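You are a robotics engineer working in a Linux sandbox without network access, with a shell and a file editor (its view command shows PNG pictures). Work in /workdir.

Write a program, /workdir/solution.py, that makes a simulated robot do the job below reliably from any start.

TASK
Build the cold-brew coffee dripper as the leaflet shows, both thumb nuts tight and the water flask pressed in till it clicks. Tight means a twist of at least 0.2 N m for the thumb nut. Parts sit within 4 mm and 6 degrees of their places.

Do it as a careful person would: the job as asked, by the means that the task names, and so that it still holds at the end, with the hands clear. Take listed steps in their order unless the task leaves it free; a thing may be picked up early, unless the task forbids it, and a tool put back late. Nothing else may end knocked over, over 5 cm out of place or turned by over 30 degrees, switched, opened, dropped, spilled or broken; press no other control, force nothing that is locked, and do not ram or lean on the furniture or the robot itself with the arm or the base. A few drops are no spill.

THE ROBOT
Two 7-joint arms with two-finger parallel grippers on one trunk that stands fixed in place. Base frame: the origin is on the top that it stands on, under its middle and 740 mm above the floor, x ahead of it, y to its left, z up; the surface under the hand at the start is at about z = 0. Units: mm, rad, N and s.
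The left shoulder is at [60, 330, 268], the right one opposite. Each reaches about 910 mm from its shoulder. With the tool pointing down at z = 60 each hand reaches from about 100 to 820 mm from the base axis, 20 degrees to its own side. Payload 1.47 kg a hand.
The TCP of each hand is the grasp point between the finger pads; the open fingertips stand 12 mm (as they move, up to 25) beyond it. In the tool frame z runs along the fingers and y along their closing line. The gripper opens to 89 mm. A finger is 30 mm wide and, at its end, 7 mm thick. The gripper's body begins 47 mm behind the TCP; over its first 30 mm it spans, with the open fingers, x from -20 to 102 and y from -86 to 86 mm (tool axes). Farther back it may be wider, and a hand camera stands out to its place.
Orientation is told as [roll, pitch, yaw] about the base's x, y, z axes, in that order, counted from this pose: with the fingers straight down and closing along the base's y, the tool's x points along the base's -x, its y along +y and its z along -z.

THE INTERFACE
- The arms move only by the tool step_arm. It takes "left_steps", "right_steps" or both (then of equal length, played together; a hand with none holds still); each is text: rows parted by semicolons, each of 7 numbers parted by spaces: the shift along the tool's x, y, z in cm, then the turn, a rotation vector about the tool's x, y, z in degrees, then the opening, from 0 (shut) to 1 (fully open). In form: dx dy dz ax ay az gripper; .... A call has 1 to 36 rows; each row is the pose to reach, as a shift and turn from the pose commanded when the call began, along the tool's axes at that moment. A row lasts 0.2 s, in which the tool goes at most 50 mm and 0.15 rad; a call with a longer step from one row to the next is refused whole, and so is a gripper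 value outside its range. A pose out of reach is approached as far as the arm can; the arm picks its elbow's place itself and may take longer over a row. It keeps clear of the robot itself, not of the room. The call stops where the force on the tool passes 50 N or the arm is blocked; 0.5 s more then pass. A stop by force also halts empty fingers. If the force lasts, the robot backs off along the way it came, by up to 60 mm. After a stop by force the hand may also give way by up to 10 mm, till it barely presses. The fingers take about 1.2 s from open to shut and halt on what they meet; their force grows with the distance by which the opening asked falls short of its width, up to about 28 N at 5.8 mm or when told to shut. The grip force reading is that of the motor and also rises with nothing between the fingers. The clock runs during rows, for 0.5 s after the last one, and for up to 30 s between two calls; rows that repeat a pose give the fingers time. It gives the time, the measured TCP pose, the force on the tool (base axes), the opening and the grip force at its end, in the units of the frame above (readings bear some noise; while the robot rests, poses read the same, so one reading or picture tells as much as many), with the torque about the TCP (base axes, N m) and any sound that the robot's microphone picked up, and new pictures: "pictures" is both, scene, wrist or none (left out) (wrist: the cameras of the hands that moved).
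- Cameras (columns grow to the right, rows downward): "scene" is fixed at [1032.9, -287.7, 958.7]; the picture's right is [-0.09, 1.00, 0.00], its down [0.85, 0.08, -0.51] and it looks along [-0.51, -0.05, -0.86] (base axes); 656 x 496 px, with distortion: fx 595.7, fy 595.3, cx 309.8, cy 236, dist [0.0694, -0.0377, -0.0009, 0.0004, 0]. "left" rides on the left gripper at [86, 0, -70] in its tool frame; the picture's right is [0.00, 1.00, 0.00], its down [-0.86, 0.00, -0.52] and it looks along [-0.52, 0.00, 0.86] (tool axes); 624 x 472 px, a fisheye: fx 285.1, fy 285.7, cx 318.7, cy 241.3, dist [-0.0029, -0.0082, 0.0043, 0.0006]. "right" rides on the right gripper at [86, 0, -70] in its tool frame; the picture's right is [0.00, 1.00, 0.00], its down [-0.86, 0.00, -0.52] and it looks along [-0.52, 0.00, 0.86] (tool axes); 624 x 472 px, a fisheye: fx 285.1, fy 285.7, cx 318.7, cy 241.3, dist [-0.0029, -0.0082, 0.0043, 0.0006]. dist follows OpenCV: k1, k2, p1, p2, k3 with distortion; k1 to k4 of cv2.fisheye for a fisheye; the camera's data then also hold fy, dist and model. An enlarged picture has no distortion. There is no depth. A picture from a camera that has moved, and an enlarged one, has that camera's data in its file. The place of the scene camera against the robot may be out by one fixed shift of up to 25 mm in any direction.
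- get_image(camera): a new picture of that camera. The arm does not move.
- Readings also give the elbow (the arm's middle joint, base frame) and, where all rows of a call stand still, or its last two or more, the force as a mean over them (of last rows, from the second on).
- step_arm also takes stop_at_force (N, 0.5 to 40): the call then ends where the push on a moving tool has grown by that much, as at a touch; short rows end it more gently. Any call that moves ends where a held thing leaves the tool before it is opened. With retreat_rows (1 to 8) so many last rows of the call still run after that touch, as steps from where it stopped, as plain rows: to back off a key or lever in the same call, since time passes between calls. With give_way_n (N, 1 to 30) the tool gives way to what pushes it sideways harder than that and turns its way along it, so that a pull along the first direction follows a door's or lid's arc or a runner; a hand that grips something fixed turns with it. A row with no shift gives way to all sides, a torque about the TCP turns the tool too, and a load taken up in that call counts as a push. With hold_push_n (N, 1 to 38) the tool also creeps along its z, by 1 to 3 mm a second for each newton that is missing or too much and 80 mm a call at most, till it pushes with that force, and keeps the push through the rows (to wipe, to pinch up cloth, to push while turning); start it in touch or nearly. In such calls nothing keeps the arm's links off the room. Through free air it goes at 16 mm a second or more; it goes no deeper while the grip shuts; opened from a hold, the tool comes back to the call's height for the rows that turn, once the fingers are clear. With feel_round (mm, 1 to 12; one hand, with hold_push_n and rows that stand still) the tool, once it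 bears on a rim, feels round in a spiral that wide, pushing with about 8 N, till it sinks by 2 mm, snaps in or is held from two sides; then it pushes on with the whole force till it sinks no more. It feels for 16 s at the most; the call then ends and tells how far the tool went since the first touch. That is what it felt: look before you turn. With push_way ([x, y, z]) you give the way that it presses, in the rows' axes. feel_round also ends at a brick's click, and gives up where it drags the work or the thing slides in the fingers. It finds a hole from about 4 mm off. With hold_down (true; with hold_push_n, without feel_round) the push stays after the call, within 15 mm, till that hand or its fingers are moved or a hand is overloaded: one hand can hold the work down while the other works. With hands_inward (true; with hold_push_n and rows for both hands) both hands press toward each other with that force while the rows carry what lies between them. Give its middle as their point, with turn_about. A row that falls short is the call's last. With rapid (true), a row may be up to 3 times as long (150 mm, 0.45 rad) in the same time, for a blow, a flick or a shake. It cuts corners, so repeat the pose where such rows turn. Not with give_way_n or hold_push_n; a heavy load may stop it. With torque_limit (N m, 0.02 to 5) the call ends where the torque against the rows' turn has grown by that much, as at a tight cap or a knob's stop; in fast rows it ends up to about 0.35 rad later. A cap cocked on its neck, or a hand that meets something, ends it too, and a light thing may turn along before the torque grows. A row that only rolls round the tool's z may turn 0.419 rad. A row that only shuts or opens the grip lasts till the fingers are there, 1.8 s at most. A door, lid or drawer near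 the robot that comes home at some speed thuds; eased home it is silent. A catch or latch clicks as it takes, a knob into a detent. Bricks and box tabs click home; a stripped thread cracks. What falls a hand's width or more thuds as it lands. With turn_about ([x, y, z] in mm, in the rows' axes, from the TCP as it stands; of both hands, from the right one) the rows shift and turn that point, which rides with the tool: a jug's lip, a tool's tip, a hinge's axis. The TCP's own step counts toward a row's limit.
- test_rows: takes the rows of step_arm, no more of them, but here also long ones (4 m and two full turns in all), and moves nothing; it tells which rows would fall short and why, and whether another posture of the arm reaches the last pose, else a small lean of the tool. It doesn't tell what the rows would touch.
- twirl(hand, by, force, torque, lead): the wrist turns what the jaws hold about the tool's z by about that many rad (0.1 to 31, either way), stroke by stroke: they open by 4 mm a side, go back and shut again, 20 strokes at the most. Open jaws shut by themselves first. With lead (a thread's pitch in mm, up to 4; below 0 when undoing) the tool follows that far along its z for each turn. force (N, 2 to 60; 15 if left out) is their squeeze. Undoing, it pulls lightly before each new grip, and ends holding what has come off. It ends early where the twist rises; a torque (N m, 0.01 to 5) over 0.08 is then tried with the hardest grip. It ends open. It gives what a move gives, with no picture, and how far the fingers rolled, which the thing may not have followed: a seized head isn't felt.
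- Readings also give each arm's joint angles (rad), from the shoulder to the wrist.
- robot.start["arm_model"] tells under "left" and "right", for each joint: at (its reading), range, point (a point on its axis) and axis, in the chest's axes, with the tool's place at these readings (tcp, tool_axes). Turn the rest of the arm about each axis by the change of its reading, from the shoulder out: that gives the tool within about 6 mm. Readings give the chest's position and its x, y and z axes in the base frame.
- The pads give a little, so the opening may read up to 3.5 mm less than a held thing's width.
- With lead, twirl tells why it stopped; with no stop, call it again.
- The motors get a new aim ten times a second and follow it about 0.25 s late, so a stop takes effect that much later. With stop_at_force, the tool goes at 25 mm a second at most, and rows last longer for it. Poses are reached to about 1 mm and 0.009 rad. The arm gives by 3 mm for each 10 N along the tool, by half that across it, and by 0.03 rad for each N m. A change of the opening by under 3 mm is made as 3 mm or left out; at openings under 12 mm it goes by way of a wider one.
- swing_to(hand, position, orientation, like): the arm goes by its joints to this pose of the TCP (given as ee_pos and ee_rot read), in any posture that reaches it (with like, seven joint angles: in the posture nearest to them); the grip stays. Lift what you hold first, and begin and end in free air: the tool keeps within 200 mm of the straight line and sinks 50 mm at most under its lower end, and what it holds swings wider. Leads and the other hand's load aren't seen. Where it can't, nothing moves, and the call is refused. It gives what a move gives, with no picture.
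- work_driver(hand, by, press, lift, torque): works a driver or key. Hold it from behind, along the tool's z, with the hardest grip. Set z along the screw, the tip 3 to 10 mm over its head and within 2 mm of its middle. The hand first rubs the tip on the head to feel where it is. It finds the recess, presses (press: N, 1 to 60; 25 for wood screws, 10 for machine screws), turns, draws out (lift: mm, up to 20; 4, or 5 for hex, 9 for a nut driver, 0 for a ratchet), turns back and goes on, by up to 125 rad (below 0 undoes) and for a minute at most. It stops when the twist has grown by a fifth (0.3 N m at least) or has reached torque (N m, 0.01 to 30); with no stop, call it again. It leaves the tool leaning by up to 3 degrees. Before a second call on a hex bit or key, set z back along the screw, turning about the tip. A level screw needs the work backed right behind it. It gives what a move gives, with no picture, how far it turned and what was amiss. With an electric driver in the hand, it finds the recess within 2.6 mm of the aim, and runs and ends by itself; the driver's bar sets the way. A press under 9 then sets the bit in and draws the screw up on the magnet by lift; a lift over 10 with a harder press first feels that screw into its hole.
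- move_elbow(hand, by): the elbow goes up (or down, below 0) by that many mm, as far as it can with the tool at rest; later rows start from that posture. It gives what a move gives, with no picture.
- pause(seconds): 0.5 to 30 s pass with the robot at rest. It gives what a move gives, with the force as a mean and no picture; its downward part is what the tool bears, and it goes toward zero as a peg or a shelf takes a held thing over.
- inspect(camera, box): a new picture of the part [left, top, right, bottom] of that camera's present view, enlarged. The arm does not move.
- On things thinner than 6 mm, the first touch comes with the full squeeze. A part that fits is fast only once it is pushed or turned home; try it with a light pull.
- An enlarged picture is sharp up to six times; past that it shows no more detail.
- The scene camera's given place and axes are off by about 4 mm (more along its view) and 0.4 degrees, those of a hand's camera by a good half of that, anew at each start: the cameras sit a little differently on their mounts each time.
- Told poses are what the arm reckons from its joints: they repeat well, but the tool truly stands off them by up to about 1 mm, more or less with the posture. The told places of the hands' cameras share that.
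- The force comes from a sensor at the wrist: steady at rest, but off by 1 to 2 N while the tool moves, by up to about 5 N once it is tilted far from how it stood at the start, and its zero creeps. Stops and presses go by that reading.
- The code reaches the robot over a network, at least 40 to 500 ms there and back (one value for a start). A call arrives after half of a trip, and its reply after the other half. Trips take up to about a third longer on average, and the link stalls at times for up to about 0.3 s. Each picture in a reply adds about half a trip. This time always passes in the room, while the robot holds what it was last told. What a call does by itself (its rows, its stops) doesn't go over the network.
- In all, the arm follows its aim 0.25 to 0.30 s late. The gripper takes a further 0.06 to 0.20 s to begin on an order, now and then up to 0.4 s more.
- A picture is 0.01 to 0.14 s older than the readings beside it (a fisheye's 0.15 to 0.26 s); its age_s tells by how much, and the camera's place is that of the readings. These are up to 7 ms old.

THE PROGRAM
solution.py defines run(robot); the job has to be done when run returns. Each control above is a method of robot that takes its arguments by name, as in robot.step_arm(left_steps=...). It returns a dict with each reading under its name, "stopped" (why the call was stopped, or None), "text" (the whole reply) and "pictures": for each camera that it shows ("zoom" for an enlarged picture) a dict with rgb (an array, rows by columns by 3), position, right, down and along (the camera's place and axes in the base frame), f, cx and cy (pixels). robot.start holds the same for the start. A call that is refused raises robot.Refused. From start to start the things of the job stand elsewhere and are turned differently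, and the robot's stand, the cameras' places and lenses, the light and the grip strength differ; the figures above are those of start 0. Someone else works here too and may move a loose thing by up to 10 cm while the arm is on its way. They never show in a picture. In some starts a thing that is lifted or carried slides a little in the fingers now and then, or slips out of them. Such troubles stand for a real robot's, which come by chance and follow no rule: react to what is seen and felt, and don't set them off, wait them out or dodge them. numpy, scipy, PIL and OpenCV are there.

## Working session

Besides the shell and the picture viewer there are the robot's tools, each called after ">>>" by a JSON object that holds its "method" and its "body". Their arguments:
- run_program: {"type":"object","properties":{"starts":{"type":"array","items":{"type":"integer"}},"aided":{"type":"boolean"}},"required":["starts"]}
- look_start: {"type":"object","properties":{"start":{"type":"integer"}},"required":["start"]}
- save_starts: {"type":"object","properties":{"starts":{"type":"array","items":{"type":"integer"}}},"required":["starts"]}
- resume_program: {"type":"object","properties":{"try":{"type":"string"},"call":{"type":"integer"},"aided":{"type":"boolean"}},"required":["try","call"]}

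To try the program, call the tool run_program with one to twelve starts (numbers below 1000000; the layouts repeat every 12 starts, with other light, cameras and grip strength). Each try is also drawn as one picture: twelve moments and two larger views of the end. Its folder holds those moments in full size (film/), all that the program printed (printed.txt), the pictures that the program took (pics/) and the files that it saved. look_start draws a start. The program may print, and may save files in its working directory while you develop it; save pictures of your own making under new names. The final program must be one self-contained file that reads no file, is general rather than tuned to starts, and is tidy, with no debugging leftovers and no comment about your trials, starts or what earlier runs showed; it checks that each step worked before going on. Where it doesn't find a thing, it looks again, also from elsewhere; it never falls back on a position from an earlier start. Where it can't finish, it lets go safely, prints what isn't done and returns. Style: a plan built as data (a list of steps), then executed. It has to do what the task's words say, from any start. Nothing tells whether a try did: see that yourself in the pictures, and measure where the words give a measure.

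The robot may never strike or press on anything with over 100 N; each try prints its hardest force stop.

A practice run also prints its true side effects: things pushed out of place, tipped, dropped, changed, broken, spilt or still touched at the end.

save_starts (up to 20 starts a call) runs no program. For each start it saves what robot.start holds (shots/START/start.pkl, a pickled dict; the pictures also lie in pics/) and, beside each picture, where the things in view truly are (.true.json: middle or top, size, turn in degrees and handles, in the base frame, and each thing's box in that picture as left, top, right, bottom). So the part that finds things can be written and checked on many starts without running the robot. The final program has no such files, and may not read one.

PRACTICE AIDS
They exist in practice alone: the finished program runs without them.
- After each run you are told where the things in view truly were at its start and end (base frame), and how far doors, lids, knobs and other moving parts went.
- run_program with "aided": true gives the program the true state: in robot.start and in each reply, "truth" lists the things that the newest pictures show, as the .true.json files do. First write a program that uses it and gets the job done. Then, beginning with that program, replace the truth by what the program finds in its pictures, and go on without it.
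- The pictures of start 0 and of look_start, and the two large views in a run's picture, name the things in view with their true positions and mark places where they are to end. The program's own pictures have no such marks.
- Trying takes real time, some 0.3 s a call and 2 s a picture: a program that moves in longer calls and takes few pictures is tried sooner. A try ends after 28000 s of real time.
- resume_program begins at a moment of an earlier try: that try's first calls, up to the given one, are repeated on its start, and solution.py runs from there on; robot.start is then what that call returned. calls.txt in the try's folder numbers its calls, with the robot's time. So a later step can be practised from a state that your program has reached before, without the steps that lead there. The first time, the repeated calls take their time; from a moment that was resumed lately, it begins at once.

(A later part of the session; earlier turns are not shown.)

```bash
cd /workdir; cat src/60* src/90*
```

```text
# ---------------------------------------------------------------- the robot


class Setback(Exception):
    """Something did not go as planned."""


class NoWay(Setback):
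    """An arm can't get to where it should."""


class Astray(Setback):
    """A thing isn't where it was thought to be."""

    def __init__(self, body, message):
        super().__init__(f"the {body.kind.name} {message}")
        self.body = body


class Arm:
    """The readings of one arm, and what its hand holds."""

    def __init__(self, side, start):
        self.side, self.reluctance = side, 0.9 * SIDES.index(side)
        self.held = self.grip = None        # a body, and its pose in the tool frame
        self.calibrated = False
        self.dead_ends = 0                  # how often in a row no way was found for it
        self.note(start)
        self.opening = self.gap
        options = postures(side, frame(PARKED[side], spin(2, np.pi / 2) @ POINTING_DOWN))
        self.rest = options[np.argmin(strain(side, options))]
        self.mount = inverse(self.pose) @ told_pose(start["pictures"][side])

    def note(self, reply):
        position, angles, self.joints, self.gap, self.force, self.torque = (
            np.array(reply[f"{self.side}_{name}"], float)[()]
            for name in ("ee_pos", "ee_rot", "joint angles", "finger_gap", "contact_force", "torque"))
        self.pose = frame(position, Rotation.from_euler("xyz", angles).as_matrix() @ POINTING_DOWN)
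        if self.held:
            self.held.pose = self.pose @ self.grip

    def hold(self, body, pose):
        self.held, self.grip, body.pose = body, inverse(self.pose) @ pose, pose

    def rows(self, poses):
        lines = []
        for pose in poses:
            change = inverse(self.pose) @ pose
            row = [*change[:3, 3] / 10, *np.degrees(turn_vector(change[:3, :3])), min(1, self.opening / FULL_GAP)]
            lines.append(" ".join(f"{value:.4f}" for value in row))
        return {f"{self.side}_steps": "; ".join(lines)}


class Rig:
    """The robot's controls and cameras."""

    def __init__(self, robot, bodies):
        self.robot, self.lenses = robot, robot.start["pictures"]
        self.arms = {side: Arm(side, robot.start) for side in SIDES}
        self.planner = Planner(bodies, self.arms)
        self.corrections = {camera: np.eye(4) for camera in self.lenses}
        self.greys = dict.fromkeys(self.lenses, USUAL_GREY)
        self.settled, self.sounds = True, ""

    def call(self, control, **arguments):
        reply = getattr(self.robot, control)(**arguments)
        for arm in self.arms.values():
            arm.note(reply)
        self.settled = control == "pause"
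        self.sounds += " ".join(line for line in reply["text"].splitlines() if line.startswith("heard"))
        LOG.call(control, arguments, reply)  #DEV
        for arm in self.arms.values():
            if arm.held and arm.gap < arm.held.kind.grip[2] - 5:
                body, arm.held = arm.held, None
                raise Astray(body, "slipped out of the fingers")
        return reply

    def settle(self):
        if not self.settled:
            self.call("pause", seconds=0.5)

    def step(self, arm, poses, **options):
        """Takes the tool through poses; gives the last reply."""
        for first in range(0, len(poses), 36):
            reply = self.call("step_arm", **arm.rows(poses[first:first + 36]), **options)
            if reply["stopped"]:
                break
        return reply

    def glide(self, arm, pose, pace=20.0, **options):
        """Moves the tool straight to a pose, by pace mm a row; raises a setback if it doesn't get there."""
        for _ in range(2):
            if self.step(arm, straight(arm.pose, pose, pace), **options)["stopped"]:
                break
            if apart(arm.pose, pose)[0] < 3:
                return
        raise Setback(f"the {arm.side} hand was held up")

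    def open(self, arm, gap):
        arm.opening = gap
        self.step(arm, [arm.pose])

    def withdraw(self, arm, gap=None):
        """Takes a hand straight out from among things, and then sets its opening if a gap is given."""
        poses = self.planner.retreat(arm, gap or arm.gap)
        if len(poses):
            self.step(arm, poses, stop_at_force=20)
        if gap and abs(gap - arm.gap) > 2:
            self.open(arm, gap)

    def hop(self, arm, joints):
        """Swings an arm to a posture by the robot's own way; tells whether it got there."""
        pose = tool_pose(arm.side, joints)
        angles = Rotation.from_matrix(pose[:3, :3] @ POINTING_DOWN).as_euler("xyz")
        try:
            reply = self.call("swing_to", hand=arm.side, position=pose[:3, 3].tolist(), orientation=angles.tolist(),
                              like=joints.tolist())
        except self.robot.Refused:
            LOG.say("REFUSED", traceback.format_exc().splitlines()[-1], arm.joints, joints)  #DEV
            return False
        if reply["stopped"]:
            raise Setback(f"the {arm.side} arm was stopped ({reply['stopped']})")
        np.abs(arm.joints - joints).max() > 0.3 and LOG.say("POSTURE", arm.joints, joints)  #DEV
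        return np.abs(arm.joints - joints).max() < 0.6

    def swing(self, arm, goal):
        """Takes an arm to a posture, round what is in the way; the other arm is parked first."""
        if goal is not arm.rest:
            self.park(self.arms[OTHER[arm.side]])
        for bend, direct in ((1, True), (0.25, True), (0.5, False), (0.5, False)):
            route = self.planner.route(arm, goal, direct, max(7, ROOMY - 3 - 4 * arm.dead_ends))
            if not route:
                break
            if all(self.hop(arm, joints) for start, end in zip([arm.joints, *route], route)
                   for joints in legs(arm, start, end, bend)):
                arm.dead_ends = 0
                return
        arm.dead_ends += 1
        LOG.say("NOWAY", repr(arm.joints), repr(goal))  #DEV
        self.planner.barred.append((arm.side, tool_pose(arm.side, goal)))
        raise NoWay(f"the {arm.side} arm finds no way")

    def park(self, arm):
        if apart(arm.pose, tool_pose(arm.side, arm.rest))[0] > 10:
            self.swing(arm, arm.rest)

    def view(self, camera, picture):
        blinds = [(body.shape, body.pose, 3.0) for body in ROBOT]
        for arm in self.arms.values():
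            if arm.side == camera:
                blinds.append((hand(arm.gap).shape, arm.pose, 1.2))
            else:
                blinds.append((Shape(Balls(*whole_arm(arm.side, arm.joints))), np.eye(4), 15.0))
        pose = told_pose(picture)
        if camera in self.arms:
            pose[:3, 3] = to_world(self.arms[camera].pose, self.arms[camera].mount[:3, 3])
        v = View(picture, pose @ self.corrections[camera], blinds, self.greys[camera]); v.cam = camera; v.arms = {s: (a.pose, a.joints, a.gap) for s, a in self.arms.items()}; LOG.n += picture is not self.lenses[camera]; return v  #DEV
        return View(picture, pose @ self.corrections[camera], blinds, self.greys[camera])

    def picture(self, camera):
        self.settle()
        return self.view(camera, self.robot.get_image(camera=camera)["pictures"][camera])

    def prospect(self, camera):
        """A view without a new picture, to tell where things would show in one."""
        lens = self.lenses[camera]
        view = self.view(camera, lens)
        if camera in self.arms:
            view.camera = self.arms[camera].pose @ self.arms[camera].mount @ self.corrections[camera]
        return view

    def close_up(self, camera, points):
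        """A picture that is enlarged to show some points."""
        self.settle()
        view = self.prospect(camera)
        pixels = view.project(points)
        pixels = pixels[view.contains(pixels, 0)]
        if not len(pixels):
            return self.picture(camera)
        size = np.array(view.rgb.shape[1::-1])
        half = np.minimum(np.maximum(np.ptp(pixels, axis=0) / 2 + 6, 40), (size - 2) / 2)
        if half.max() > 215:
            return self.picture(camera)
        middle = np.clip((pixels.min(0) + pixels.max(0)) / 2, half, size - 1 - half)
        box = np.concatenate([middle - half, middle + half]).round().astype(int).tolist()
        return self.view(camera, self.robot.inspect(camera=camera, box=box)["pictures"]["zoom"])


# ---------------------------------------------------------------- the plan

POSTS = ("first post", "second post")
PLAN = [
    Survey((NARROW_SHELF, WIDE_SHELF, POST, POST, FLASK, LID, GLASS, CARAFE, VALVE, NUT, NUT, SIEVE)),
    Fit("first post", POST, ("plinth",), (SPAN, 0, 8), entry=26, gate=26),
    Fit("second post", POST, ("plinth",), (-SPAN, 0, 8), entry=26, gate=26),
    Fit("carafe", CARAFE, ("plinth",), (0, 0, 34), entry=4, gate=4),
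    Fit("wide shelf", WIDE_SHELF, POSTS, (0, 0, 121.9), entry=124, gate=100),
    Fit("grounds glass", GLASS, ("wide shelf",), (0, 0, -12), entry=22, gate=22),
    Fit("sieve", SIEVE, ("grounds glass",), (0, 0, 45.1), entry=25, gate=25),
    Fit("narrow shelf", NARROW_SHELF, POSTS, (0, 0, 221.9), entry=24, gate=24),
    Fit("first nut", NUT, POSTS[:1], (0, 0, 232), entry=14, gate=14, rest=9),
    Tighten("first nut", 0.3, "tighten the first nut"),
    Fit("second nut", NUT, POSTS[1:], (0, 0, 232), entry=14, gate=14, rest=9),
    Tighten("second nut", 0.3, "tighten the second nut"),
    Tighten("first nut", 0.3, "make sure that the first nut is still tight"),
    Fit("valve", VALVE, ("narrow shelf",), (0, 0, -18), entry=28, gate=19),
    Fit("flask", FLASK, ("valve",), (0, 0, 32), entry=14, gate=14, rest=1.5),
    Press("flask", (22, 32, 40, 50), "press the flask in"),
    Fit("lid", LID, ("flask",), (0, 0, 78), entry=7, gate=7),
]


def run(robot):
    builder = Builder(robot, PLAN)
    LOG.rig = builder.rig  #DEV
    left = builder.carry_out()
    LOG.save()  #DEV
    print("Not done: " + "; ".join(step.title for step in left) if left else "The dripper is built.")
```

```bash
cd /workdir; cat src/80*
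```

```text
# ---------------------------------------------------------------- handling


def differs(a, b, distance, angle):
    return np.any(np.array(apart(a, b)) > (distance, angle))


def over(arm, seat, height):
    """The tool pose, nearest to the present one, that holds a part squarely at a height over its seat."""
    body = arm.held
    axes = turn_onto(body.pose[:3, 2], seat.pose[:3, 2]) @ body.pose[:3, :3]
    if body.kind.folds:
        axes = axes @ spin(2, wrap(body.kind.folds * yaw_of(axes.T @ seat.pose[:3, 0])) / body.kind.folds)
    return frame(seat.pose[:3, 3] + height * Z, axes) @ inverse(arm.grip)


def height_over(arm, seat):
    return arm.held.pose[2, 3] - seat.pose[2, 3]


class Hands:
    """Takes parts up and sets them down."""

    def __init__(self, rig, scout):
        self.rig, self.planner, self.scout = rig, rig.planner, scout
        self.origin = None      # the seat from which the held part was taken
        self.taken = None       # the side and the tool pose with which it was taken

    def approach(self, body, visit):
        """Brings an open hand to a part, looking at that on the way; gives the arm."""
        arm, tool = self.rig.arms[visit.side], inverse(visit.grip)
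        self.scout.prepare(arm)
        self.rig.withdraw(arm, visit.opening)
        with self.planner.venturing(arm.side, visit.pose):
            self.rig.swing(arm, visit.back_joints)
        for way, pace in ((35, 10), (0, 4)):
            view = self.rig.close_up(arm.side, around(body, 15))
            if body.home is None and not self.scout.track(view, body):
                raise Astray(body, "isn't where it was")
            if body.home is not None and not self.scout.track_dripper([view], body.middle):
                raise Astray(self.scout.one(PLINTH), "isn't where it was")
            goal = body.pose @ tool
            if differs(goal, visit.pose, 9, 0.2):
                raise Setback(f"the {body.kind.name} has moved")
            with self.planner.venturing(arm.side, visit.pose):
                self.rig.glide(arm, shifted(goal, -way * goal[:3, 2]), pace, stop_at_force=6)
        return arm

    def look_in_hand(self, arm, view=None):
        if not self.scout.track_held(view or self.rig.close_up(arm.side, around(arm.held, 15)), arm):
            self.rig.settle()
            raise Astray(arm.held, "doesn't lie in the hand as it should")

    def pick(self, body, visit, entry=0.0):
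        """Takes a part up, out of a guide as deep as entry; gives the arm."""
        arm = self.approach(body, visit)
        self.origin, self.taken = Seat(body.pose, entry), (arm.side, visit.pose)
        self.rig.open(arm, 0)
        if abs(arm.gap + 0.3 - body.kind.grip[2]) > 3:
            self.planner.barred.append(self.taken)
            self.rig.open(arm, visit.opening)
            raise Astray(body, "isn't between the fingers as it should be")
        arm.hold(body, arm.pose @ with_axis_across(inverse(arm.pose) @ body.pose, body.kind))
        lifts = [shifted(arm.pose, pose[:3, 3] - visit.pose[:3, 3]) for pose in visit.lifts]
        if self.rig.step(arm, lifts, stop_at_force=15)["stopped"]:
            self.rig.settle()
            raise Setback(f"the {body.kind.name} caught on something")
        self.look_in_hand(arm)
        return arm

    def descend(self, arm, seat, gate):
        """Lowers a held part till it meets something, slowly at the gate and near its seat."""
        heights = [height_over(arm, seat)]
        while heights[-1] > -6:
            heights.append(heights[-1] - (4 if 8 < heights[-1] < gate - 4 else 1))
        self.rig.step(arm, [shifted(arm.pose, (height - heights[0]) * Z) for height in heights], stop_at_force=5)

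    def release(self, arm, visit):
        """Opens the hand and takes it back along its axis."""
        arm.held = None
        self.rig.open(arm, visit.opening)
        self.rig.glide(arm, shifted(arm.pose, visit.backs[-1][:3, 3] - visit.pose[:3, 3]), 10, stop_at_force=8)

    def carry(self, arm, seats):
        """Takes a held part to above one of some seats; gives the visit there, or None if there is no way."""
        for _ in range(4):
            visit = self.planner.placing(arm.side, arm.held, seats, arm.grip)
            with contextlib.suppress(NoWay):
                if visit:
                    with self.planner.venturing(arm.side, visit.pose):
                        self.rig.swing(arm, visit.lift_joints)
                return visit
        return None

    def put_down(self, arm, seats):
        """Sets a held part down in one of some seats; tells whether there was a way to."""
        body = arm.held
        visit = self.carry(arm, seats)
        if not visit:
            return False
        self.scout.track_held(self.rig.close_up(arm.side, around(body, 15)), arm)
        seat = Seat(visit.pose @ visit.grip)
        self.rig.step(arm, straight(arm.pose, over(arm, seat, 8), 8), stop_at_force=5)
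        self.descend(arm, seat, 0)
        self.release(arm, visit)
        if not self.scout.track(self.rig.close_up(arm.side, around(body, 15)), body):
            raise Astray(body, "didn't stay where it was put")
        return True

    def resting_places(self, body):
        """Groups of free seats for a part: upright if it can stand, and lying if it is round or long."""
        return [self.planner.resting_places(body, lying) for lying in (False, True)
                if (body.kind.folds != 2 if lying else body.kind.stands)]

    def put_aside(self, arm):
        """Sets a held part down on a free spot, or else where it came from."""
        self.rig.withdraw(arm)
        groups = self.resting_places(arm.held)
        if any(self.put_down(arm, seats) for seats in (groups[0], [self.origin], groups[-1])):
            self.planner.barred.append(self.taken)

    def stopovers(self, body, goal, axial):
        """The free seats from which a part can go on to a goal, and then those from which it can go to these."""
        free, goals = sum(self.resting_places(body), []), [goal]
        for axial in (axial, False):
            goals = [seat for seat in free if goals and self.planner.leads_on(body, seat, goals, axial)]
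            free = [seat for seat in free if seat not in goals]
            yield goals

    def relay(self, body, entry, groups):
        """Takes a part to a seat of the first group that it can be taken to; tells whether there was one."""
        for seats in groups:
            visit = self.planner.transfer(body, seats, entry=entry)
            if visit:
                arm = self.pick(body, visit, entry)
                if not self.put_down(arm, seats):
                    raise Setback(f"there is no way to set the {body.kind.name} down")
                return True
        return False


# ---------------------------------------------------------------- the steps


@dataclass
class Survey:
    """Finds the board, the leaflet, the plinth and the loose parts."""
    kinds: tuple
    title = "find the parts"
    action = "survey"


@dataclass
class Fit:
    """Sets a part on its hosts, with its foot at a place in the frame of each."""
    part: str
    kind: Kind
    hosts: tuple
    place: tuple
    entry: float        # how far above its place the part begins to be guided
    gate: float         # how far above its place the guide gets tight
    rest: float = 0.0   # how far above its place it comes to rest by itself
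    action = "install"

    @property
    def title(self):
        return f"set in the {self.part}"


@dataclass
class Tighten:
    """Turns a nut till it takes a twist (N m)."""
    part: str
    torque: float
    title: str
    action = "tighten"


@dataclass
class Press:
    """Presses a part down by its rim, harder each time (N), till it clicks."""
    part: str
    forces: tuple
    title: str
    action = "press"


ATTEMPTS = 8
THREAD_PITCH = 1.25
RIM_GAP = 49.0      # the opening at which both fingertips bear on the flask's rim


class Builder:
    """Carries out the steps of a plan."""

    def __init__(self, robot, plan):
        self.plan, self.bodies = plan, []
        self.rig = Rig(robot, self.bodies)
        self.planner, self.scout = self.rig.planner, Searcher(self.rig)
        self.hands = Hands(self.rig, self.scout)
        self.mishaps = Setback, robot.Refused, ValueError, LookupError, ArithmeticError, cv2.error
        self.fits = {step.part: step for step in plan if isinstance(step, Fit)}
        self.parts = {}         # the bodies of the dripper, by name
        self.done = []          # steps
        self.astray = []        # bodies that have to be found again
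        self.at_nut = None      # the visit of a hand that has set a nut on and is still round it

    def carry_out(self):
        """Works through the plan; gives the steps that aren't done."""
        setbacks, troubled = collections.Counter(), False
        while left := [step for step in self.plan if step not in self.done]:
            step = left[0]
            LOG.say("=====", step.title); LOG.save()  #DEV
            try:
                if troubled and self.parts:
                    self.recover(step)
                getattr(self, step.action)(step)
                self.done.append(step)
                self.planner.barred.clear()
                troubled = False
            except self.mishaps as setback:
                print(f"{step.title}: {setback}")
                LOG.say("SETBACK", setback, "" if isinstance(setback, Setback) else traceback.format_exc())  #DEV
                if isinstance(setback, Astray) and self.parts and setback.body not in self.astray:
                    self.astray.append(setback.body)
                setbacks[step.title] += 1
                troubled, self.at_nut = True, None
                if setbacks[step.title] == ATTEMPTS:
                    break
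        self.stand_clear()
        return left

    def clear_hands(self):
        """Leaves both hands empty and out from among things."""
        for arm in self.rig.arms.values():
            if arm.held:
                self.rig.open(arm, 0)
                self.hands.put_aside(arm)
            if not arm.held and arm.opening == 0:
                self.rig.open(arm, min(FULL_GAP, arm.gap + 10))
            self.rig.withdraw(arm)

    def recover(self, step):
        """Puts down what is held, and finds again what has gone astray."""
        for body in self.astray:
            if body in self.planner.things() and body.home is None and gaps(around(body, 0), self.planner.things(body)).min() > 8:
                self.bodies.remove(body)
        self.clear_hands()
        for body in sorted(self.astray, key=lambda body: body.kind is not PLINTH):
            if body.kind is PLINTH:
                self.scout.seek_dripper()
            elif all(arm.held is not body for arm in self.rig.arms.values()):
                poses = [body.pose] if body in self.bodies else []
                self.bodies[:] = [other for other in self.bodies if other is not body]
                if isinstance(step, Fit) and step.kind is body.kind and not poses and self.depth(step, body, 60):
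                    poses = [shifted(self.seat(step).pose, step.rest * Z)]
                self.scout.seek(body.kind, poses, body.middle)
            self.astray.remove(body)

    def stand_clear(self):
        for _ in range(3):
            with contextlib.suppress(*self.mishaps):
                self.clear_hands()
                for arm in self.rig.arms.values():
                    self.rig.park(arm)
                return

    def survey(self, step):
        self.scout.survey(step.kinds)
        self.parts["plinth"] = self.scout.one(PLINTH)

    def seat(self, step):
        """Where a step's part belongs, by the latest that is known of its hosts."""
        gates = np.array([to_world(self.parts[host].pose, step.place + step.gate * Z) for host in step.hosts])
        along = gates[0] - gates[1] if len(gates) == 2 else self.parts["plinth"].pose[:3, 0]
        return Seat(frame(gates.mean(0) - step.gate * Z, spin(2, yaw_of(along))), step.entry)

    def loose(self):
        return [body for body in self.bodies if body.kind.grip and body.home is None]

    def depth(self, step, body, within=15):
        """How far a part that is at the place of a step has to be lifted to be free of it; 0 if it is elsewhere."""
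        offset = body.pose[:3, 3] - self.seat(step).pose[:3, 3]
        return max(1, step.entry - offset[2]) if np.hypot(*offset[:2]) < within and offset[2] > -10 else 0

    def misfit(self, step, body, rest):
        """How far a part is from sitting at a height over its place, as a share of what is allowed."""
        offset = body.pose[:3, 3] - self.seat(step).pose[:3, 3] - rest * Z
        LOG.say("   seated?", offset, np.degrees(body.tilt))  #DEV
        return max(np.hypot(*offset[:2]) / 3.2, abs(offset[2]) / 2.8, body.tilt / np.radians(min(5, 0.8 * step.entry)))

    def fetch(self, step):
        """Takes up a part in a grip that suits its seat; one that lies wrong, or is hemmed in, is first moved."""
        for _ in range(4):
            parts = [body for body in self.loose() if body.kind is step.kind]
            for body in parts:
                entry = self.depth(step, body)
                visit = self.planner.transfer(body, [self.seat(step)], step.kind is NUT, entry)
                if visit:
                    return self.hands.pick(body, visit, entry)
            distances = {body: gaps(around(body, 0), parts, 99).min() for body in self.loose() if body not in parts}
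            neighbours = sorted((body for body in distances if distances[body] < 70), key=distances.get)
            LOG.say("RELAY")  #DEV
            moves = [(body, self.hands.stopovers(body, self.seat(step), step.kind is NUT)) for body in parts]
            moves += [(body, self.hands.resting_places(body)) for body in neighbours]
            if not any(self.hands.relay(body, self.depth(step, body), groups) for body, groups in moves):
                break
        self.planner.barred.clear()
        raise Astray(parts[0], "can't be gripped where it seems to be")

    def line_up(self, arm, step, grip, height, plays):
        """Measures the held part and its seat in one picture, and holds it at a height over that.

        Plays are how far (mm) the dripper may be off. Tells whether it could, which it can't if the part has slid
        or meets something.
        """
        gate = self.seat(step).pose[:3, 3] + step.gate * Z
        view = self.rig.close_up(arm.side, np.vstack([around(arm.held, 10), gate + 35 * np.vstack([X, Y, Z, -X, -Y, -Z])]))
        self.hands.look_in_hand(arm, view)
        if not self.scout.track_dripper([view], gate, plays) and plays is PLAYS:
            raise Astray(self.parts["plinth"], "isn't where it was")
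        if differs(arm.grip @ frame(Z * step.kind.grip[1]), grip @ frame(Z * step.kind.grip[1]), 5, 0.09):
            return False
        goal = over(arm, self.seat(step), height)
        LOG.say("   miss", (goal @ arm.grip - arm.held.pose)[:3, 3], "h", height_over(arm, self.seat(step)), "turn", np.degrees(apart(goal, arm.pose)[1]))  #DEV
        if apart(goal, arm.pose)[1] < 0.012:
            goal = shifted(arm.pose, (goal @ arm.grip - arm.held.pose)[:3, 3])
        return not self.rig.step(arm, straight(arm.pose, goal, 5), stop_at_force=5)["stopped"]

    def sink(self, arm, step):
        """Lowers the held part into its seat, feeling round where it catches; tells whether it got there."""
        seat, heights = self.seat(step), []
        for slack, push in ((min(2.5, step.entry / 5), 10), (3, 10), (3.3, 16), (3.6, None)):
            self.hands.descend(arm, seat, step.gate)
            heights.append(height_over(arm, seat))
            LOG.say("   stop at", height_over(arm, seat), arm.force)  #DEV
            if heights[-1] < step.rest + slack:
                return True
            if not push or len(heights) > 2 and heights[-1] > max(heights[0], step.gate) - 3:
                return False
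            self.rig.step(arm, [arm.pose] * 2, hold_push_n=push, feel_round=3, push_way=(-arm.pose[2, :3]).tolist())

    def insert(self, arm, step):
        """Takes the held part to its seat and into it; gives the visit of the hand."""
        for _ in range(3):
            grip = arm.grip
            visit = self.hands.carry(arm, [self.seat(step)])
            if not visit:
                break
            if step.kind.folds == 2:
                self.rig.glide(arm, shifted(arm.pose, 55 * unit(arm.held.pose[:3, 1] * np.sign(
                    arm.held.pose[:3, 1] @ (SHOULDER[arm.side] - arm.pose[:3, 3])))))
            self.rig.sounds = ""
            stages = (step.entry + 15, PLAYS), (step.gate + 5, (0.5, 1.2)), (step.gate + 3, (0.2, 1.2))
            if all(self.line_up(arm, step, grip, *stage) for stage in stages) and self.sink(arm, step):
                return visit
            rise = step.entry + 30 - height_over(arm, self.seat(step))
            if rise > 0:
                self.rig.glide(arm, shifted(arm.pose, rise * Z), 5, stop_at_force=25)
        raise Setback(f"the {step.part} doesn't go in")

    def verify(self, arm, step, body, rest):
        """Makes sure that a part that has been let go of sits at a height over its place.

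        One picture does where it leaves no doubt, unless the seat is so shallow that the part could perch on its rim.
        """
        view = self.rig.close_up(arm.side, around(body, 25))
        self.scout.track_dripper([view], body.middle)
        if self.scout.track(view, body) and self.misfit(step, body, rest) < 0.75 and step.entry > 5:
            return
        views = self.scout.examine(body)
        if not views:
            raise Astray(body, "isn't in its place")
        self.scout.track_dripper(views, body.middle)
        if self.misfit(step, body, rest) > 1:
            raise Setback(f"the {step.part} doesn't sit right")

    def install(self, step):
        body = next((body for body in self.loose() if body.kind is step.kind and self.depth(step, body)
                     and self.misfit(step, body, step.rest) < 1), None)
        if not body:
            arm = next((arm for arm in self.rig.arms.values() if arm.held), None) or self.fetch(step)
            body, visit = arm.held, self.insert(arm, step)
            if step.kind is NUT and np.hypot(*arm.grip[:2, 3]) < 1.5 and angle_between(arm.grip[:3, 2], -Z) < 0.06:
                self.at_nut, arm.held = visit, None
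            else:
                self.hands.release(arm, visit)
                self.verify(arm, step, body, step.rest)
        self.adopt(step, body, step.rest)
        if not self.at_nut:
            self.scout.move_dripper(self.parts["plinth"].pose)

    def adopt(self, step, body, rest):
        """Makes a part one with the dripper, at a height over its place."""
        hosts = [self.parts[host].home for host in step.hosts]
        body.home = frame(np.mean([to_world(home, step.place) for home in hosts], 0) + rest * Z)
        body.pose = shifted(self.seat(step).pose, rest * Z)
        self.parts[step.part] = body

    def reach(self, body, tool):
        """The visit of a hand to a part of the dripper, with the tool at a pose in the part's frame."""
        for side in SIDES:
            visit = self.planner.placing(side, body, [Seat(body.pose, 30)], inverse(tool))
            if visit:
                return visit
        self.planner.barred.clear()
        raise Setback(f"no hand gets to the {body.kind.name}")

    def tighten(self, step):
        nut, fit_step, visit = self.parts[step.part], self.fits[step.part], self.at_nut
        if not visit:
            visit = self.reach(nut, next(tool for _, axial, tool in grips(NUT) if axial))
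            self.hands.approach(nut, visit)
        arm, self.at_nut = self.rig.arms[visit.side], None
        for _ in range(5):
            reply = self.rig.call("twirl", hand=arm.side, by=31, force=15, torque=step.torque, lead=THREAD_PITCH)
            if reply["stopped"]:
                break
        self.hands.release(arm, visit)
        self.adopt(fit_step, nut, 0)
        nut.home = None
        try:
            self.verify(arm, fit_step, nut, 0)
        except Setback as setback:
            height = nut.pose[2, 3] - self.seat(fit_step).pose[2, 3]
            if isinstance(setback, Astray) or not self.depth(fit_step, nut, 4):
                self.done.remove(fit_step)
            else:
                self.adopt(fit_step, nut, height)
            raise
        self.adopt(fit_step, nut, 0)
        if "torque asked for" not in (reply["stopped"] or ""):
            raise Setback(f"the {step.part} didn't take the twist")

    def press(self, step):
        body = self.parts[step.part]
        visit = self.reach(body, frame(Z * (body.shape.box[1, 2] + fingertip(RIM_GAP) + 5), POINTING_DOWN))
        visit.opening = RIM_GAP
        arm = self.hands.approach(body, visit)
        start = arm.pose
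        for force in step.forces:
            way = int(arm.pose[2, 3] - start[2, 3]) + 23
            self.rig.step(arm, [shifted(arm.pose, -k * Z) for k in range(1, way)],
                          **({"stop_at_force": force} if force <= 40 else {}))
            if clicked := any(sound in self.rig.sounds for sound in ("snap", "click")):
                break
        self.rig.glide(arm, shifted(start, 55 * Z), 10)
        if not clicked:
            raise Setback(f"the {step.part} didn't click")
        self.adopt(self.fits[step.part], body, 0)
```

```bash
cd /workdir; cat src/70*
```

```text
# ---------------------------------------------------------------- looking

SURE = 0.5          # share of a part's edges that agree where it truly is
CERTAIN = 0.65      # share that another thing doesn't reach
LIKELY = 0.33       # merit of a match that is worth a closer look
PLAYS = (1.2, 3, 7, 3, 3, 7, 7)


def with_axis_across(grip, kind):
    """A grip as flat pads leave it: the part's axis midway between them, a flat side on each."""
    middle = Z * np.mean(kind.grip[:2])
    axes = turn_onto(grip[:3, 2], unit(grip[:3, 2] * [1, 0, 1])) @ grip[:3, :3]
    if kind.folds == 4:
        axes = axes @ spin(2, -wrap(4 * np.arctan2(axes[1, 0], axes[1, 1])) / 4)
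    return frame(to_world(grip, middle) * [1, 0, 1] - axes @ middle, axes)


def grip_belief(arm, play):
    """Where a held part may be, if it can have slid by play (mm)."""
    kind, closing = arm.held.kind, unit(arm.grip[1, :3] * [1, 1, 0])
    pivot = frame(Z * np.mean(kind.grip[:2]), np.array([np.cross(closing, Z), closing, Z]).T)
    return Belief(arm.held.pose, (play, 0.5, play), (0.012, play / 30, play / 30 if kind.folds == 2 else 0.012), pivot)


def loose_belief(kind, pose, play, rise):
    """Where a part at rest may be, if it can be off by play sideways and by rise upwards (mm)."""
    return Belief(pose, (play, play, rise), (rise / 30, rise / 30, play / 30), frame(kind.shape.middle, pose[:3, :3].T))


def flat_belief(pose, play):
    return Belief(pose, (play, play, 1), (0.003, 0.003, play / 150))


def yaw_of(direction):
    return np.arctan2(direction[1], direction[0])


def levelled(pose):
    return frame(pose[:3, 3], spin(2, yaw_of(pose[:3, 0])))


def around(body, margin):
    """Points that enclose a body with a margin."""
    skin = body.shape.skin(body.shape.reach / 8)
    return to_world(body.pose, skin + margin * unit(skin - body.shape.middle))


class Scout:
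    """Keeps track of things that are near where they are thought to be."""

    def __init__(self, rig):
        self.rig, self.planner, self.bodies, self.one = rig, rig.planner, rig.planner.bodies, rig.planner.one

    def dripper(self):
        return [body for body in self.bodies if body.home is not None]

    def blinds(self, *ignored):
        return as_blinds([body for body in self.bodies if body not in ignored and body.kind not in (TABLE, BOARD)])

    def aim(self, arm, point, distance, rise, bearing, ignored=()):
        """Aims an empty hand's camera at a point, from a direction in degrees; tells whether it could."""
        self.rig.withdraw(arm, FULL_GAP)
        joints = self.planner.vantage(arm, point, distance, np.radians(rise), np.radians(bearing), ignored)
        if joints is None:
            return False
        try:
            self.rig.swing(arm, joints)
        except NoWay:
            return False
        return True

    def lookout(self, point, distance, rise, bearing, ignored=()):
        """Aims the camera of whichever empty hand can at a point; gives that arm, or None."""
        for arm in self.rig.arms.values():
            if arm.held or not arm.calibrated and self.planner.vantage(
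                    arm, point, distance, np.radians(rise), np.radians(bearing), ignored) is None:
                continue
            self.prepare(arm)
            if self.aim(arm, point, distance, rise, bearing, ignored):
                return arm
        return None

    def calibrate(self, arm, play):
        """Finds how a hand's camera truly sits, from views of the plinth, which may be off by play (mm)."""
        plinth, views = self.one(PLINTH), []
        for rise, bearing in ((80, 180), (55, 225), (55, 135), (55, 45), (55, -45)):
            if self.aim(arm, plinth.middle, max(290, self.height() + 120), rise, bearing, self.dripper()):
                views.append(self.rig.close_up(arm.side, around(plinth, play)))
        belief, correction = flat_belief(plinth.pose, play), Belief(np.eye(4), 3, 0.007)
        agreement = fit([(plinth.shape, belief)], views, self.blinds(plinth), (2 * play, 7, 5, 3, 2, 1.2, 0.8, 0.6),
                        [0.3] * len(views), correction)
        LOG.keep([(plinth.shape, belief)], play); LOG.fit(views, agreement); LOG.say("cal", correction.departure, belief.pose[:3, 3])  #DEV
        if agreement < CERTAIN:
            raise Astray(plinth, "isn't where it seemed")
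        self.rig.corrections[arm.side] = self.rig.corrections[arm.side] @ correction.pose
        self.move_dripper(belief.pose)
        arm.calibrated = True

    def tune(self, camera, views):
        """Takes the tone of the board as a camera's grey."""
        grid = list(itertools.product(range(-360, 361, 15), range(-160, 161, 15), [BOARD_TOP]))
        points = to_world(self.one(BOARD).pose, grid)
        samples = [view.sample(tones(view, 0.8), view.project(points[view.shows(points)])) for view in views]
        self.rig.greys[camera] = np.median(np.vstack(samples), 0)
        for view in views:
            view.grey = self.rig.greys[camera]
        colour_map.cache_clear()

    def prepare(self, arm):
        if not arm.calibrated:
            self.calibrate(arm, 2)
            self.tune(arm.side, [self.rig.picture(arm.side)])

    def height(self):
        return max(to_world(part.pose, part.shape.corners)[:, 2].max() for part in self.dripper())

    def move_dripper(self, pose):
        for part in self.dripper():
            part.pose = levelled(pose) @ part.home

    def measure(self, body, views, poses, plays):
        """How well a part agrees with the views, and where, when it is fitted from the best of some first poses."""
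        finds = []
        for k, start in enumerate(poses):
            def items(play):
                return [(body.shape, loose_belief(body.kind, start, play, play if len(views) > 1 else 0.8))]

            agreement, (pose,) = best_fit(items, views, self.blinds(body), (3,) if k else plays)
            doubt = unrest(body.kind, pose, self.planner.things(body)) * (len(views) > 1) + 0.03 * bool(k)
            finds.append((agreement / body.kind.clarity - doubt, pose))
            LOG.hush = True  #DEV
        LOG.hush = False; len(poses) > 1 and LOG.say("   alikes", np.array([m for m, p in finds]))  #DEV
        return max(finds, key=merit_of)

    def track(self, view, body):
        """Measures a part that isn't held; tells whether it was seen."""
        poses = [body.pose, *(look_alikes(POST, body.pose) if body.kind is POST else ())]
        merit, pose = self.measure(body, [view], poses, PLAYS)
        if merit > SURE:
            body.pose = pose
        return merit > SURE

    def track_held(self, view, arm):
        """Measures how a part lies in the hand; tells whether it was seen."""
        body = arm.held
        agreement, (pose,) = best_fit(lambda play: [(body.shape, grip_belief(arm, play))], [view],
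                                      self.blinds(body), (0.3, *PLAYS, 12, 12, 12))
        if agreement > SURE * body.kind.clarity:
            arm.hold(body, pose)
        return agreement > SURE * body.kind.clarity

    def track_dripper(self, views, near, plays=PLAYS):
        """Measures the dripper near a point: it may sway as a whole, and each part in its play."""
        parts = self.dripper()

        def items(play):
            motion = Belief(np.eye(4), play, play / 250, frame(near))
            return [(part.shape, Belief(part.pose, *(np.multiply(own, min(1, play)) for own in part.kind.play),
                                        rides_on=motion)) for part in parts]

        agreement, poses = best_fit(items, views, self.blinds(*parts), plays)
        if agreement > SURE:
            for part, pose in zip(parts, poses):
                part.pose = pose
        return agreement > SURE

    def close_views(self, body):
        """Enlarged views of a part from unlike sides."""
        middle, views = body.middle, []
        facing = np.degrees(yaw_of(SHOULDER["right"] - middle))
        for rise, bearing in ((50, 55), (50, -55), (50, 180), (85, 0)):
            arm = self.lookout(middle, 170 + body.shape.reach, rise, facing + bearing, [body])
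            if arm:
                views.append(self.rig.close_up(arm.side, around(body, 18)))
                if angle_between(views[0].eye - middle, views[-1].eye - middle) > 0.6:
                    break
        return views

    def examine(self, body):
        """Looks closely whether a loose part is about where it seems, and puts its pose right; gives the views."""
        for _ in range(2):
            views, middle = self.close_views(body), body.middle
            merit, pose = self.measure(body, views, [body.pose, *look_alikes(body.kind, body.pose)], (3,))
            if merit < 0.82:
                other = recognise(body.kind, views, middle, [known for known in self.bodies if known is not body])[1]
                if other is not None:
                    merit, pose = max((merit, pose), self.measure(body, views, [other], (3,)), key=merit_of)
            if merit > SURE:
                body.pose = pose
            if np.linalg.norm(body.middle - middle) < 15:
                break
        return views if merit > CERTAIN else []


class Searcher(Scout):
    """Finds things whose place isn't known."""

    def find_plinth(self, views, known, spots):
        poll = Poll(views, self.one(BOARD).pose, (480, 280), [], heights=(25, 45))
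        merit, pose = max([(0, None), *(recognise(PLINTH, views, spot, known)
                                        for spot in [*spots, *poll.spots(PLINTH, known, 3)])], key=merit_of)
        LOG.say("plinth", merit, pose)  #DEV
        return pose if merit > SURE else None

    def overview(self):
        """Finds the board, the leaflet and the plinth from high above."""
        for control in (self.rig.withdraw, self.rig.park):
            for side in SIDES[::-1]:
                control(self.rig.arms[side])
        arm, scene, fresh = self.rig.arms["right"], self.rig.picture("scene"), []
        for reach, bearings in ((420, (-45, 5, 55)), (620, (65, 25, -15))):
            fresh += [self.rig.picture(arm.side) for bearing in bearings
                      if self.aim(arm, SHOULDER[arm.side] * [1, 1, 0] + reach * heading(np.radians(bearing)),
                                  520, 75, bearing + 180)]
            LOG.views("over", [scene, *fresh])  #DEV
            poll = Poll([scene, *fresh], frame((400, 0, 0)), (600, 950), [], 12, np.arange(BOARD_TOP, 300, 36))
            self.bodies[1:] = [Body(BOARD, poll.sheet(BOARD)[1])]
            self.tune("scene", [scene])
            self.tune(arm.side, fresh)
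            merit, pose = poll.sheet(LEAFLET)
            self.bodies.append(Body(LEAFLET, pose))
            LOG.say("sheets", merit, *[(b.kind.name, b.pose[:3, 3], round(np.degrees(yaw_of(b.pose[:3, 0])))) for b in self.bodies[1:]])  #DEV
            pose = self.find_plinth(fresh, self.bodies, [])
            if merit > 0.4 and pose is not None:
                self.bodies.append(Body(PLINTH, pose, np.eye(4)))
                return
        raise Setback("the board, the plinth and the leaflet weren't all found")

    def tour(self, stations, distance=320):
        """Wide views of (point, rise, bearing) stations."""
        arms = (self.lookout(point, distance, rise, bearing, self.bodies) for point, rise, bearing in stations)
        return [self.rig.picture(arm.side) for arm in arms if arm]

    def rounds(self):
        """Stations from which the whole board shows, and others that show it and the table round it differently."""
        board = self.one(BOARD).pose
        yaw = np.degrees(yaw_of(board[:3, 0]))
        return [[(to_world(board, (u, v, 20)), rise, yaw + bearing) for v, rise, bearing in sides for u in spots]
                for spots, sides in (((-280, -90, 100, 290), ((-70, 80, 90), (70, 55, -90), (0, 55, 90))),
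                                     ((-330, -110, 110, 330), ((-170, 60, 0), (170, 60, 180), (0, 45, 45))),
                                     ((-420, -140, 140, 420), ((-230, 80, -90), (230, 80, 90), (0, 70, -135))))]

    def settle_board(self, views):
        """Puts the board, the table and the leaflet right, and adds the board's fixtures."""
        for body in (self.one(BOARD), self.one(LEAFLET)):
            belief = flat_belief(body.pose, 15)
            agreement = fit([(body.shape, belief)], views, self.blinds(body), (30, 20, 12, 8, 5, 3))
            LOG.say(body.kind.name, agreement, belief.pose[:3, 3], np.degrees(np.arctan2(belief.pose[1, 0], belief.pose[0, 0])))  #DEV
            body.pose = levelled(belief.pose)
        pose = self.one(TABLE).pose = self.one(BOARD).pose
        pose[2, 3] = self.one(PLINTH).pose[2, 3] - BOARD_TOP
        self.bodies.append(Body(FIXTURES, max(
            (pose, pose @ frame(axes=spin(2, np.pi))),
            key=lambda pose: fit([(FIXTURES.shape, flat_belief(pose, 1))], views, self.blinds(), (3, 2, 1.5)))))

    def confirm(self, kind, poses):
        """Adds a part at the first of the poses where a close look shows one; tells whether it did."""
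        for pose in poses:
            body, found = Body(kind, pose), False
            self.bodies.append(body)
            try:
                found = self.examine(body)
            finally:
                if not found:
                    self.bodies.remove(body)
            if found:
                return True
        return False

    def gather(self, kinds, views, poll, doubt=0):
        """Adds the parts of these kinds that show in the views; gives the kinds that don't.

        With more doubt, more and poorer matches are looked at.
        """
        LOG.views("tour", views)  #DEV
        missing = []
        for kind in kinds:
            finds = []
            for spot in poll.spots(kind, self.bodies, 5 + 2 * doubt):
                finds.append(recognise(kind, views, spot, self.bodies))
                if finds[-1][0] > 0.9 * kind.clarity:
                    break
            finds.sort(key=merit_of, reverse=True)
            LOG.say("gather", kind.name, *[(round(m, 2), Body(kind, p).middle.round()) for m, p in finds if p is not None])  #DEV
            if not self.confirm(kind, [pose for merit, pose in finds[:3 + doubt] if merit > LIKELY / (1 + doubt)]):
                missing.append(kind)
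        return missing

    def search(self, kinds, views):
        """Tours the table round after round till parts of all these kinds are found."""
        for doubt, stations in enumerate(self.rounds()):
            views = views + self.tour(stations)
            if not any(body.kind is FIXTURES for body in self.bodies):
                self.settle_board(views)
            poll = Poll(views, self.one(BOARD).pose, (560, 380), [self.one(LEAFLET)])
            kinds = self.gather(kinds, views, poll, doubt)
            if not kinds:
                return
        raise Setback("can't find the " + ", the ".join(kind.name for kind in kinds))

    def survey(self, kinds):
        """Finds all that stands on the table."""
        self.bodies[:] = [Body(TABLE, frame())]
        with self.planner.shunning(HAZE, frame()):
            self.overview()
        with self.planner.shunning(CROWD, self.one(BOARD).pose):
            self.calibrate(self.rig.arms["right"], 6)
            self.search(kinds, [])

    def seek(self, kind, poses, near):
        """Finds a part that has gone astray: at one of some poses, else near a point, else anywhere."""
        with self.planner.shunning(CROWD, self.one(BOARD).pose):
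            if not self.confirm(kind, poses):
                views = self.tour([(near * [1, 1, 0] + 20 * Z, 55, bearing) for bearing in (45, 135, 225, 315)])
                poll = Poll(views, frame(near * [1, 1, 0]), (150, 150), [self.one(LEAFLET)],
                            heights=np.arange(10, self.height() + 50, 16))
                if self.gather([kind], views, poll):
                    self.search([kind], views)

    def seek_dripper(self):
        """Finds the dripper again, which may have been moved."""
        plinth, height = self.one(PLINTH), self.height()
        with self.planner.shunning(HAZE, frame(Z * (height - HAZE.shape.box[1, 2]))):
            views = self.tour([(plinth.middle, 60, bearing) for bearing in (45, 135, 225, 315)], height + 220)
        pose = self.find_plinth(views, [body for body in self.bodies if body.home is None], [plinth.middle])
        if pose is None:
            raise Setback("can't find the plinth")
        self.move_dripper(pose @ frame(axes=spin(2, np.pi * (pose[:3, 0] @ plinth.pose[:3, 0] < 0))))
        self.calibrate(next(arm for arm in self.rig.arms.values() if not arm.held), 4)
```

```bash
cd /workdir; cat dev/log.py; cat lg; cat dev/fake.py; cat dev/t15.py; ls runs/022_start41 | head
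```

```text
import pickle,time as _time,traceback,sys
np.set_printoptions(precision=2,suppress=True,linewidth=200)
class Log:
    def __init__(s): s.fits=[]; s.lines=[]; s.n=0; s.t=0; s.vs={}; s.rig=None; s.hush=False
    def call(s,control,args,reply):
        s.n+=1; s.t=reply['time']
        side=args.get('hand') or ('left' if 'left_steps' in args else 'right')
        if control!='pause': s.lines.append(f"   [{s.n}] t{s.t:.0f} {control} {side[0]} { {k:(v if k[-5:]!='steps' else v.count(';')+1) for k,v in args.items() if k not in ('hand','like','position','orientation','push_way')} } -> {reply[side+'_ee_pos']} F{reply[side+'_contact_force']} g{reply[side+'_finger_gap']} {(reply['stopped'] or '').split('; the commanded')[0]} {[l for l in reply['text'].splitlines() if not l.startswith(('left','right','time','chest','stopped','fingers r')) or l.startswith('fingers r')] or ''}")
    def pic(s): s.n+=1
    def say(s,*a):
        s.lines.append(' '.join(('%.2f'%x if isinstance(x,(float,np.floating)) else str(x)) for x in a).replace('np.float64','').replace('array','').replace('\n',' '))
    def keep(s,items,play): s.items,s.play=items,play
    def pack(s,v):
        if not hasattr(v,'packed'): v.packed=cv2.imencode('.jpg',v.rgb,[1,96])[1]
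        return dict(png=v.packed,f=v.focal,c=v.centre,model=v.model,dist=v.dist,camera=v.camera,grey=v.grey,arms=getattr(v,'arms',None),cam=getattr(v,'cam',None))
    def views(s,tag,views):
        if s.rig: s.vs.setdefault(tag,[]).append(dict(views=[s.pack(v) for v in views],bodies=[(b.kind.name,b.pose) for b in s.rig.planner.bodies]))
    def fit(s,views,ag):
        if not s.rig or s.hush: return
        f=sys._getframe(1); tag=f.f_code.co_name
        while tag in ('best_fit','measure'): f=f.f_back; tag=f.f_code.co_name
        names={id(k.shape):k.name for k in globals().values() if isinstance(k,Kind)}
        b=s.items[0][1]; b=b.rides_on or b
        s.say(f'  fit#{len(s.fits)}',tag,names.get(id(s.items[0][0])),f'| {ag:.2f} p{s.play} {b.departure[:3].round(1)} {np.degrees(b.departure[3:]).round(1)}')
        s.fits.append(dict(tag=tag,views=[s.pack(v) for v in views],
            items=[(names.get(id(sh)),b.pose,b.prior@inverse(b.pivot),b.stiffness,b.pivot) for sh,b in s.items],ag=[ag],arms={k:(a.pose,a.joints,a.gap) for k,a in s.rig.arms.items()},bodies=[(b.kind.name,b.pose) for b in s.rig.planner.bodies]))
    def save(s):
        open('log.txt','w').write('\n'.join(s.lines)); pickle.dump(s.fits,open('fits.pkl','wb')); pickle.dump(s.vs,open('views.pkl','wb'))
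LOG=Log()
#!/bin/sh
# lg run [grep -v pattern]
f=$(ls -d /workdir/runs/$1*)/log.txt
sed -e "s/'right_steps': //; s/'left_steps': //; s/stop_at_force/saf/; s/stopped in row/row/; s/ (right hand): the force on the tool changed by as much as was asked/ TOUCH/" $f | grep -v "${2:-swing_to\|step_arm r {1}}" | cut -c1-${3:-260}
"""kinematic stand-in for the robot, to shake out code"""
from v import *
import json,time
class Fake:
    class Refused(Exception): pass
    def __init__(s,n):
        s.start=L(f'/workdir/shots/{n}/start.pkl'); s.start['truth']=json.load(open(f'/workdir/shots/{n}/pics/000_scene.true.json'))['things']
        s.r=dict(s.start); s.n=0
    def swing_to(s,hand,position,orientation,like):
        s.r[hand+'_ee_pos']=position; s.r[hand+'_ee_rot']=orientation; s.r[hand+'_joint angles']=like; s.n+=1; s.r['time']+=1; return s.r
    def pause(s,seconds): return s.r
    def get_image(s,camera): return s.r
    def inspect(s,camera,box): return {'pictures':{'zoom':s.r['pictures'][camera]}}
    def step_arm(s,**k):
        side='left' if 'left_steps' in k else 'right'; row=np.array(k[side+'_steps'].split(';')[-1].split(),float)
        p=frame(s.r[side+'_ee_pos'],Rotation.from_euler('xyz',s.r[side+'_ee_rot']).as_matrix()@POINTING_DOWN); g=p@frame(row[:3]*10,turn(np.radians(row[3:6])))
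        q=follow(side,np.array(s.r[side+'_joint angles']),straight(p,g))
        s.r[side+'_ee_pos']=g[:3,3]; s.r[side+'_ee_rot']=Rotation.from_matrix(g[:3,:3]@POINTING_DOWN).as_euler('xyz')
        if q is not None: s.r[side+'_joint angles']=q[-1]
        s.r[side+'_finger_gap']=row[6]*88.9; return s.r
    def twirl(s,**k): return s.r
"""dry run of the executor on a kinematic fake, vision stubbed"""
import v,sv,fake,os
from sv import *
exec(open('log.py').read(),v.__dict__); LOG=v.LOG; LOG.save=lambda:None
REF=L('ref.pkl')
def one(s):
    LOG.lines.clear(); t0=time.time()
    class F(fake.Fake):
        def step_arm(f,**k):
            r=super().step_arm(**k); side='left' if 'left_steps' in k else 'right'; a=b.rig.arms[side]
            r['stopped']=None; r['text']='heard: snap' if k.get('stop_at_force')==32 else ''
            if r[side+'_finger_gap']==0:
                r[side+'_finger_gap']=min([x for x in b.bodies if x.kind.grip],key=lambda x:np.linalg.norm(to_world(x.pose,Z*np.mean(x.kind.grip[:2]))-a.pose[:3,3])).kind.grip[2]
            return r
        def twirl(f,**k): return dict(f.r,stopped='the twist at the wrist rose to the torque asked for')
    robot=F(s); robot.r.update(stopped=None,text=''); b=Builder(robot,PLAN)
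    def survey(kinds):
        ref=[Body(BYNAME[n],p) for n,p,a in REF[s]]; board=[x for x in ref if x.kind is BOARD][0]
        b.bodies[:]=[Body(TABLE,board.pose),*ref]
        if not any(x.kind is FIXTURES for x in ref): b.bodies.append(Body(FIXTURES,board.pose))
        if not any(x.kind is LEAFLET for x in ref): b.bodies.append(Body(LEAFLET,frame((348,-666,0),spin(2,np.radians(140)))))
        b.scout.one(PLINTH).home=np.eye(4)
        for a in b.rig.arms.values(): a.calibrated=True
    b.scout.survey=survey
    for n in ('track','track_held','track_dripper','examine'): setattr(b.scout,n,lambda *a:True)
    b.scout.seek=lambda kind,poses,near:b.bodies.append(Body(kind,poses[0]))
    b.rig.close_up=lambda *a:1
    def descend(arm,seat,gate):
        st=next((x for x in PLAN if x not in b.done)); rest=getattr(st,'rest',0) if gate else (-2 if arm.held.tilt>1 else 0)
        b.rig.step(arm,[shifted(arm.pose,(rest-height_over(arm,seat))*Z)])
    b.hands.descend=descend
    left=b.carry_out()
    sw=[l for l in LOG.lines if 'swing_to' in l]
    return f"{s} left {len(left)} swings {len(sw)} left-arm {sum('swing_to l' in l for l in sw)} {time.time()-t0:.0f}s relays {sum(l.startswith('RELAY') for l in LOG.lines)} "+' | '.join(l[:400] for l in LOG.lines if l.startswith(('SETBACK','NOWAY','OVERHANG')))
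if __name__=='__main__':
    from multiprocessing import Pool
    for r in Pool(2).imap(one,[int(a) for a in sys.argv[1:]]): print(r)
calls.txt
film
film.png
fits.pkl
log.txt
pics
printed.txt
solution.py
views.pkl
```

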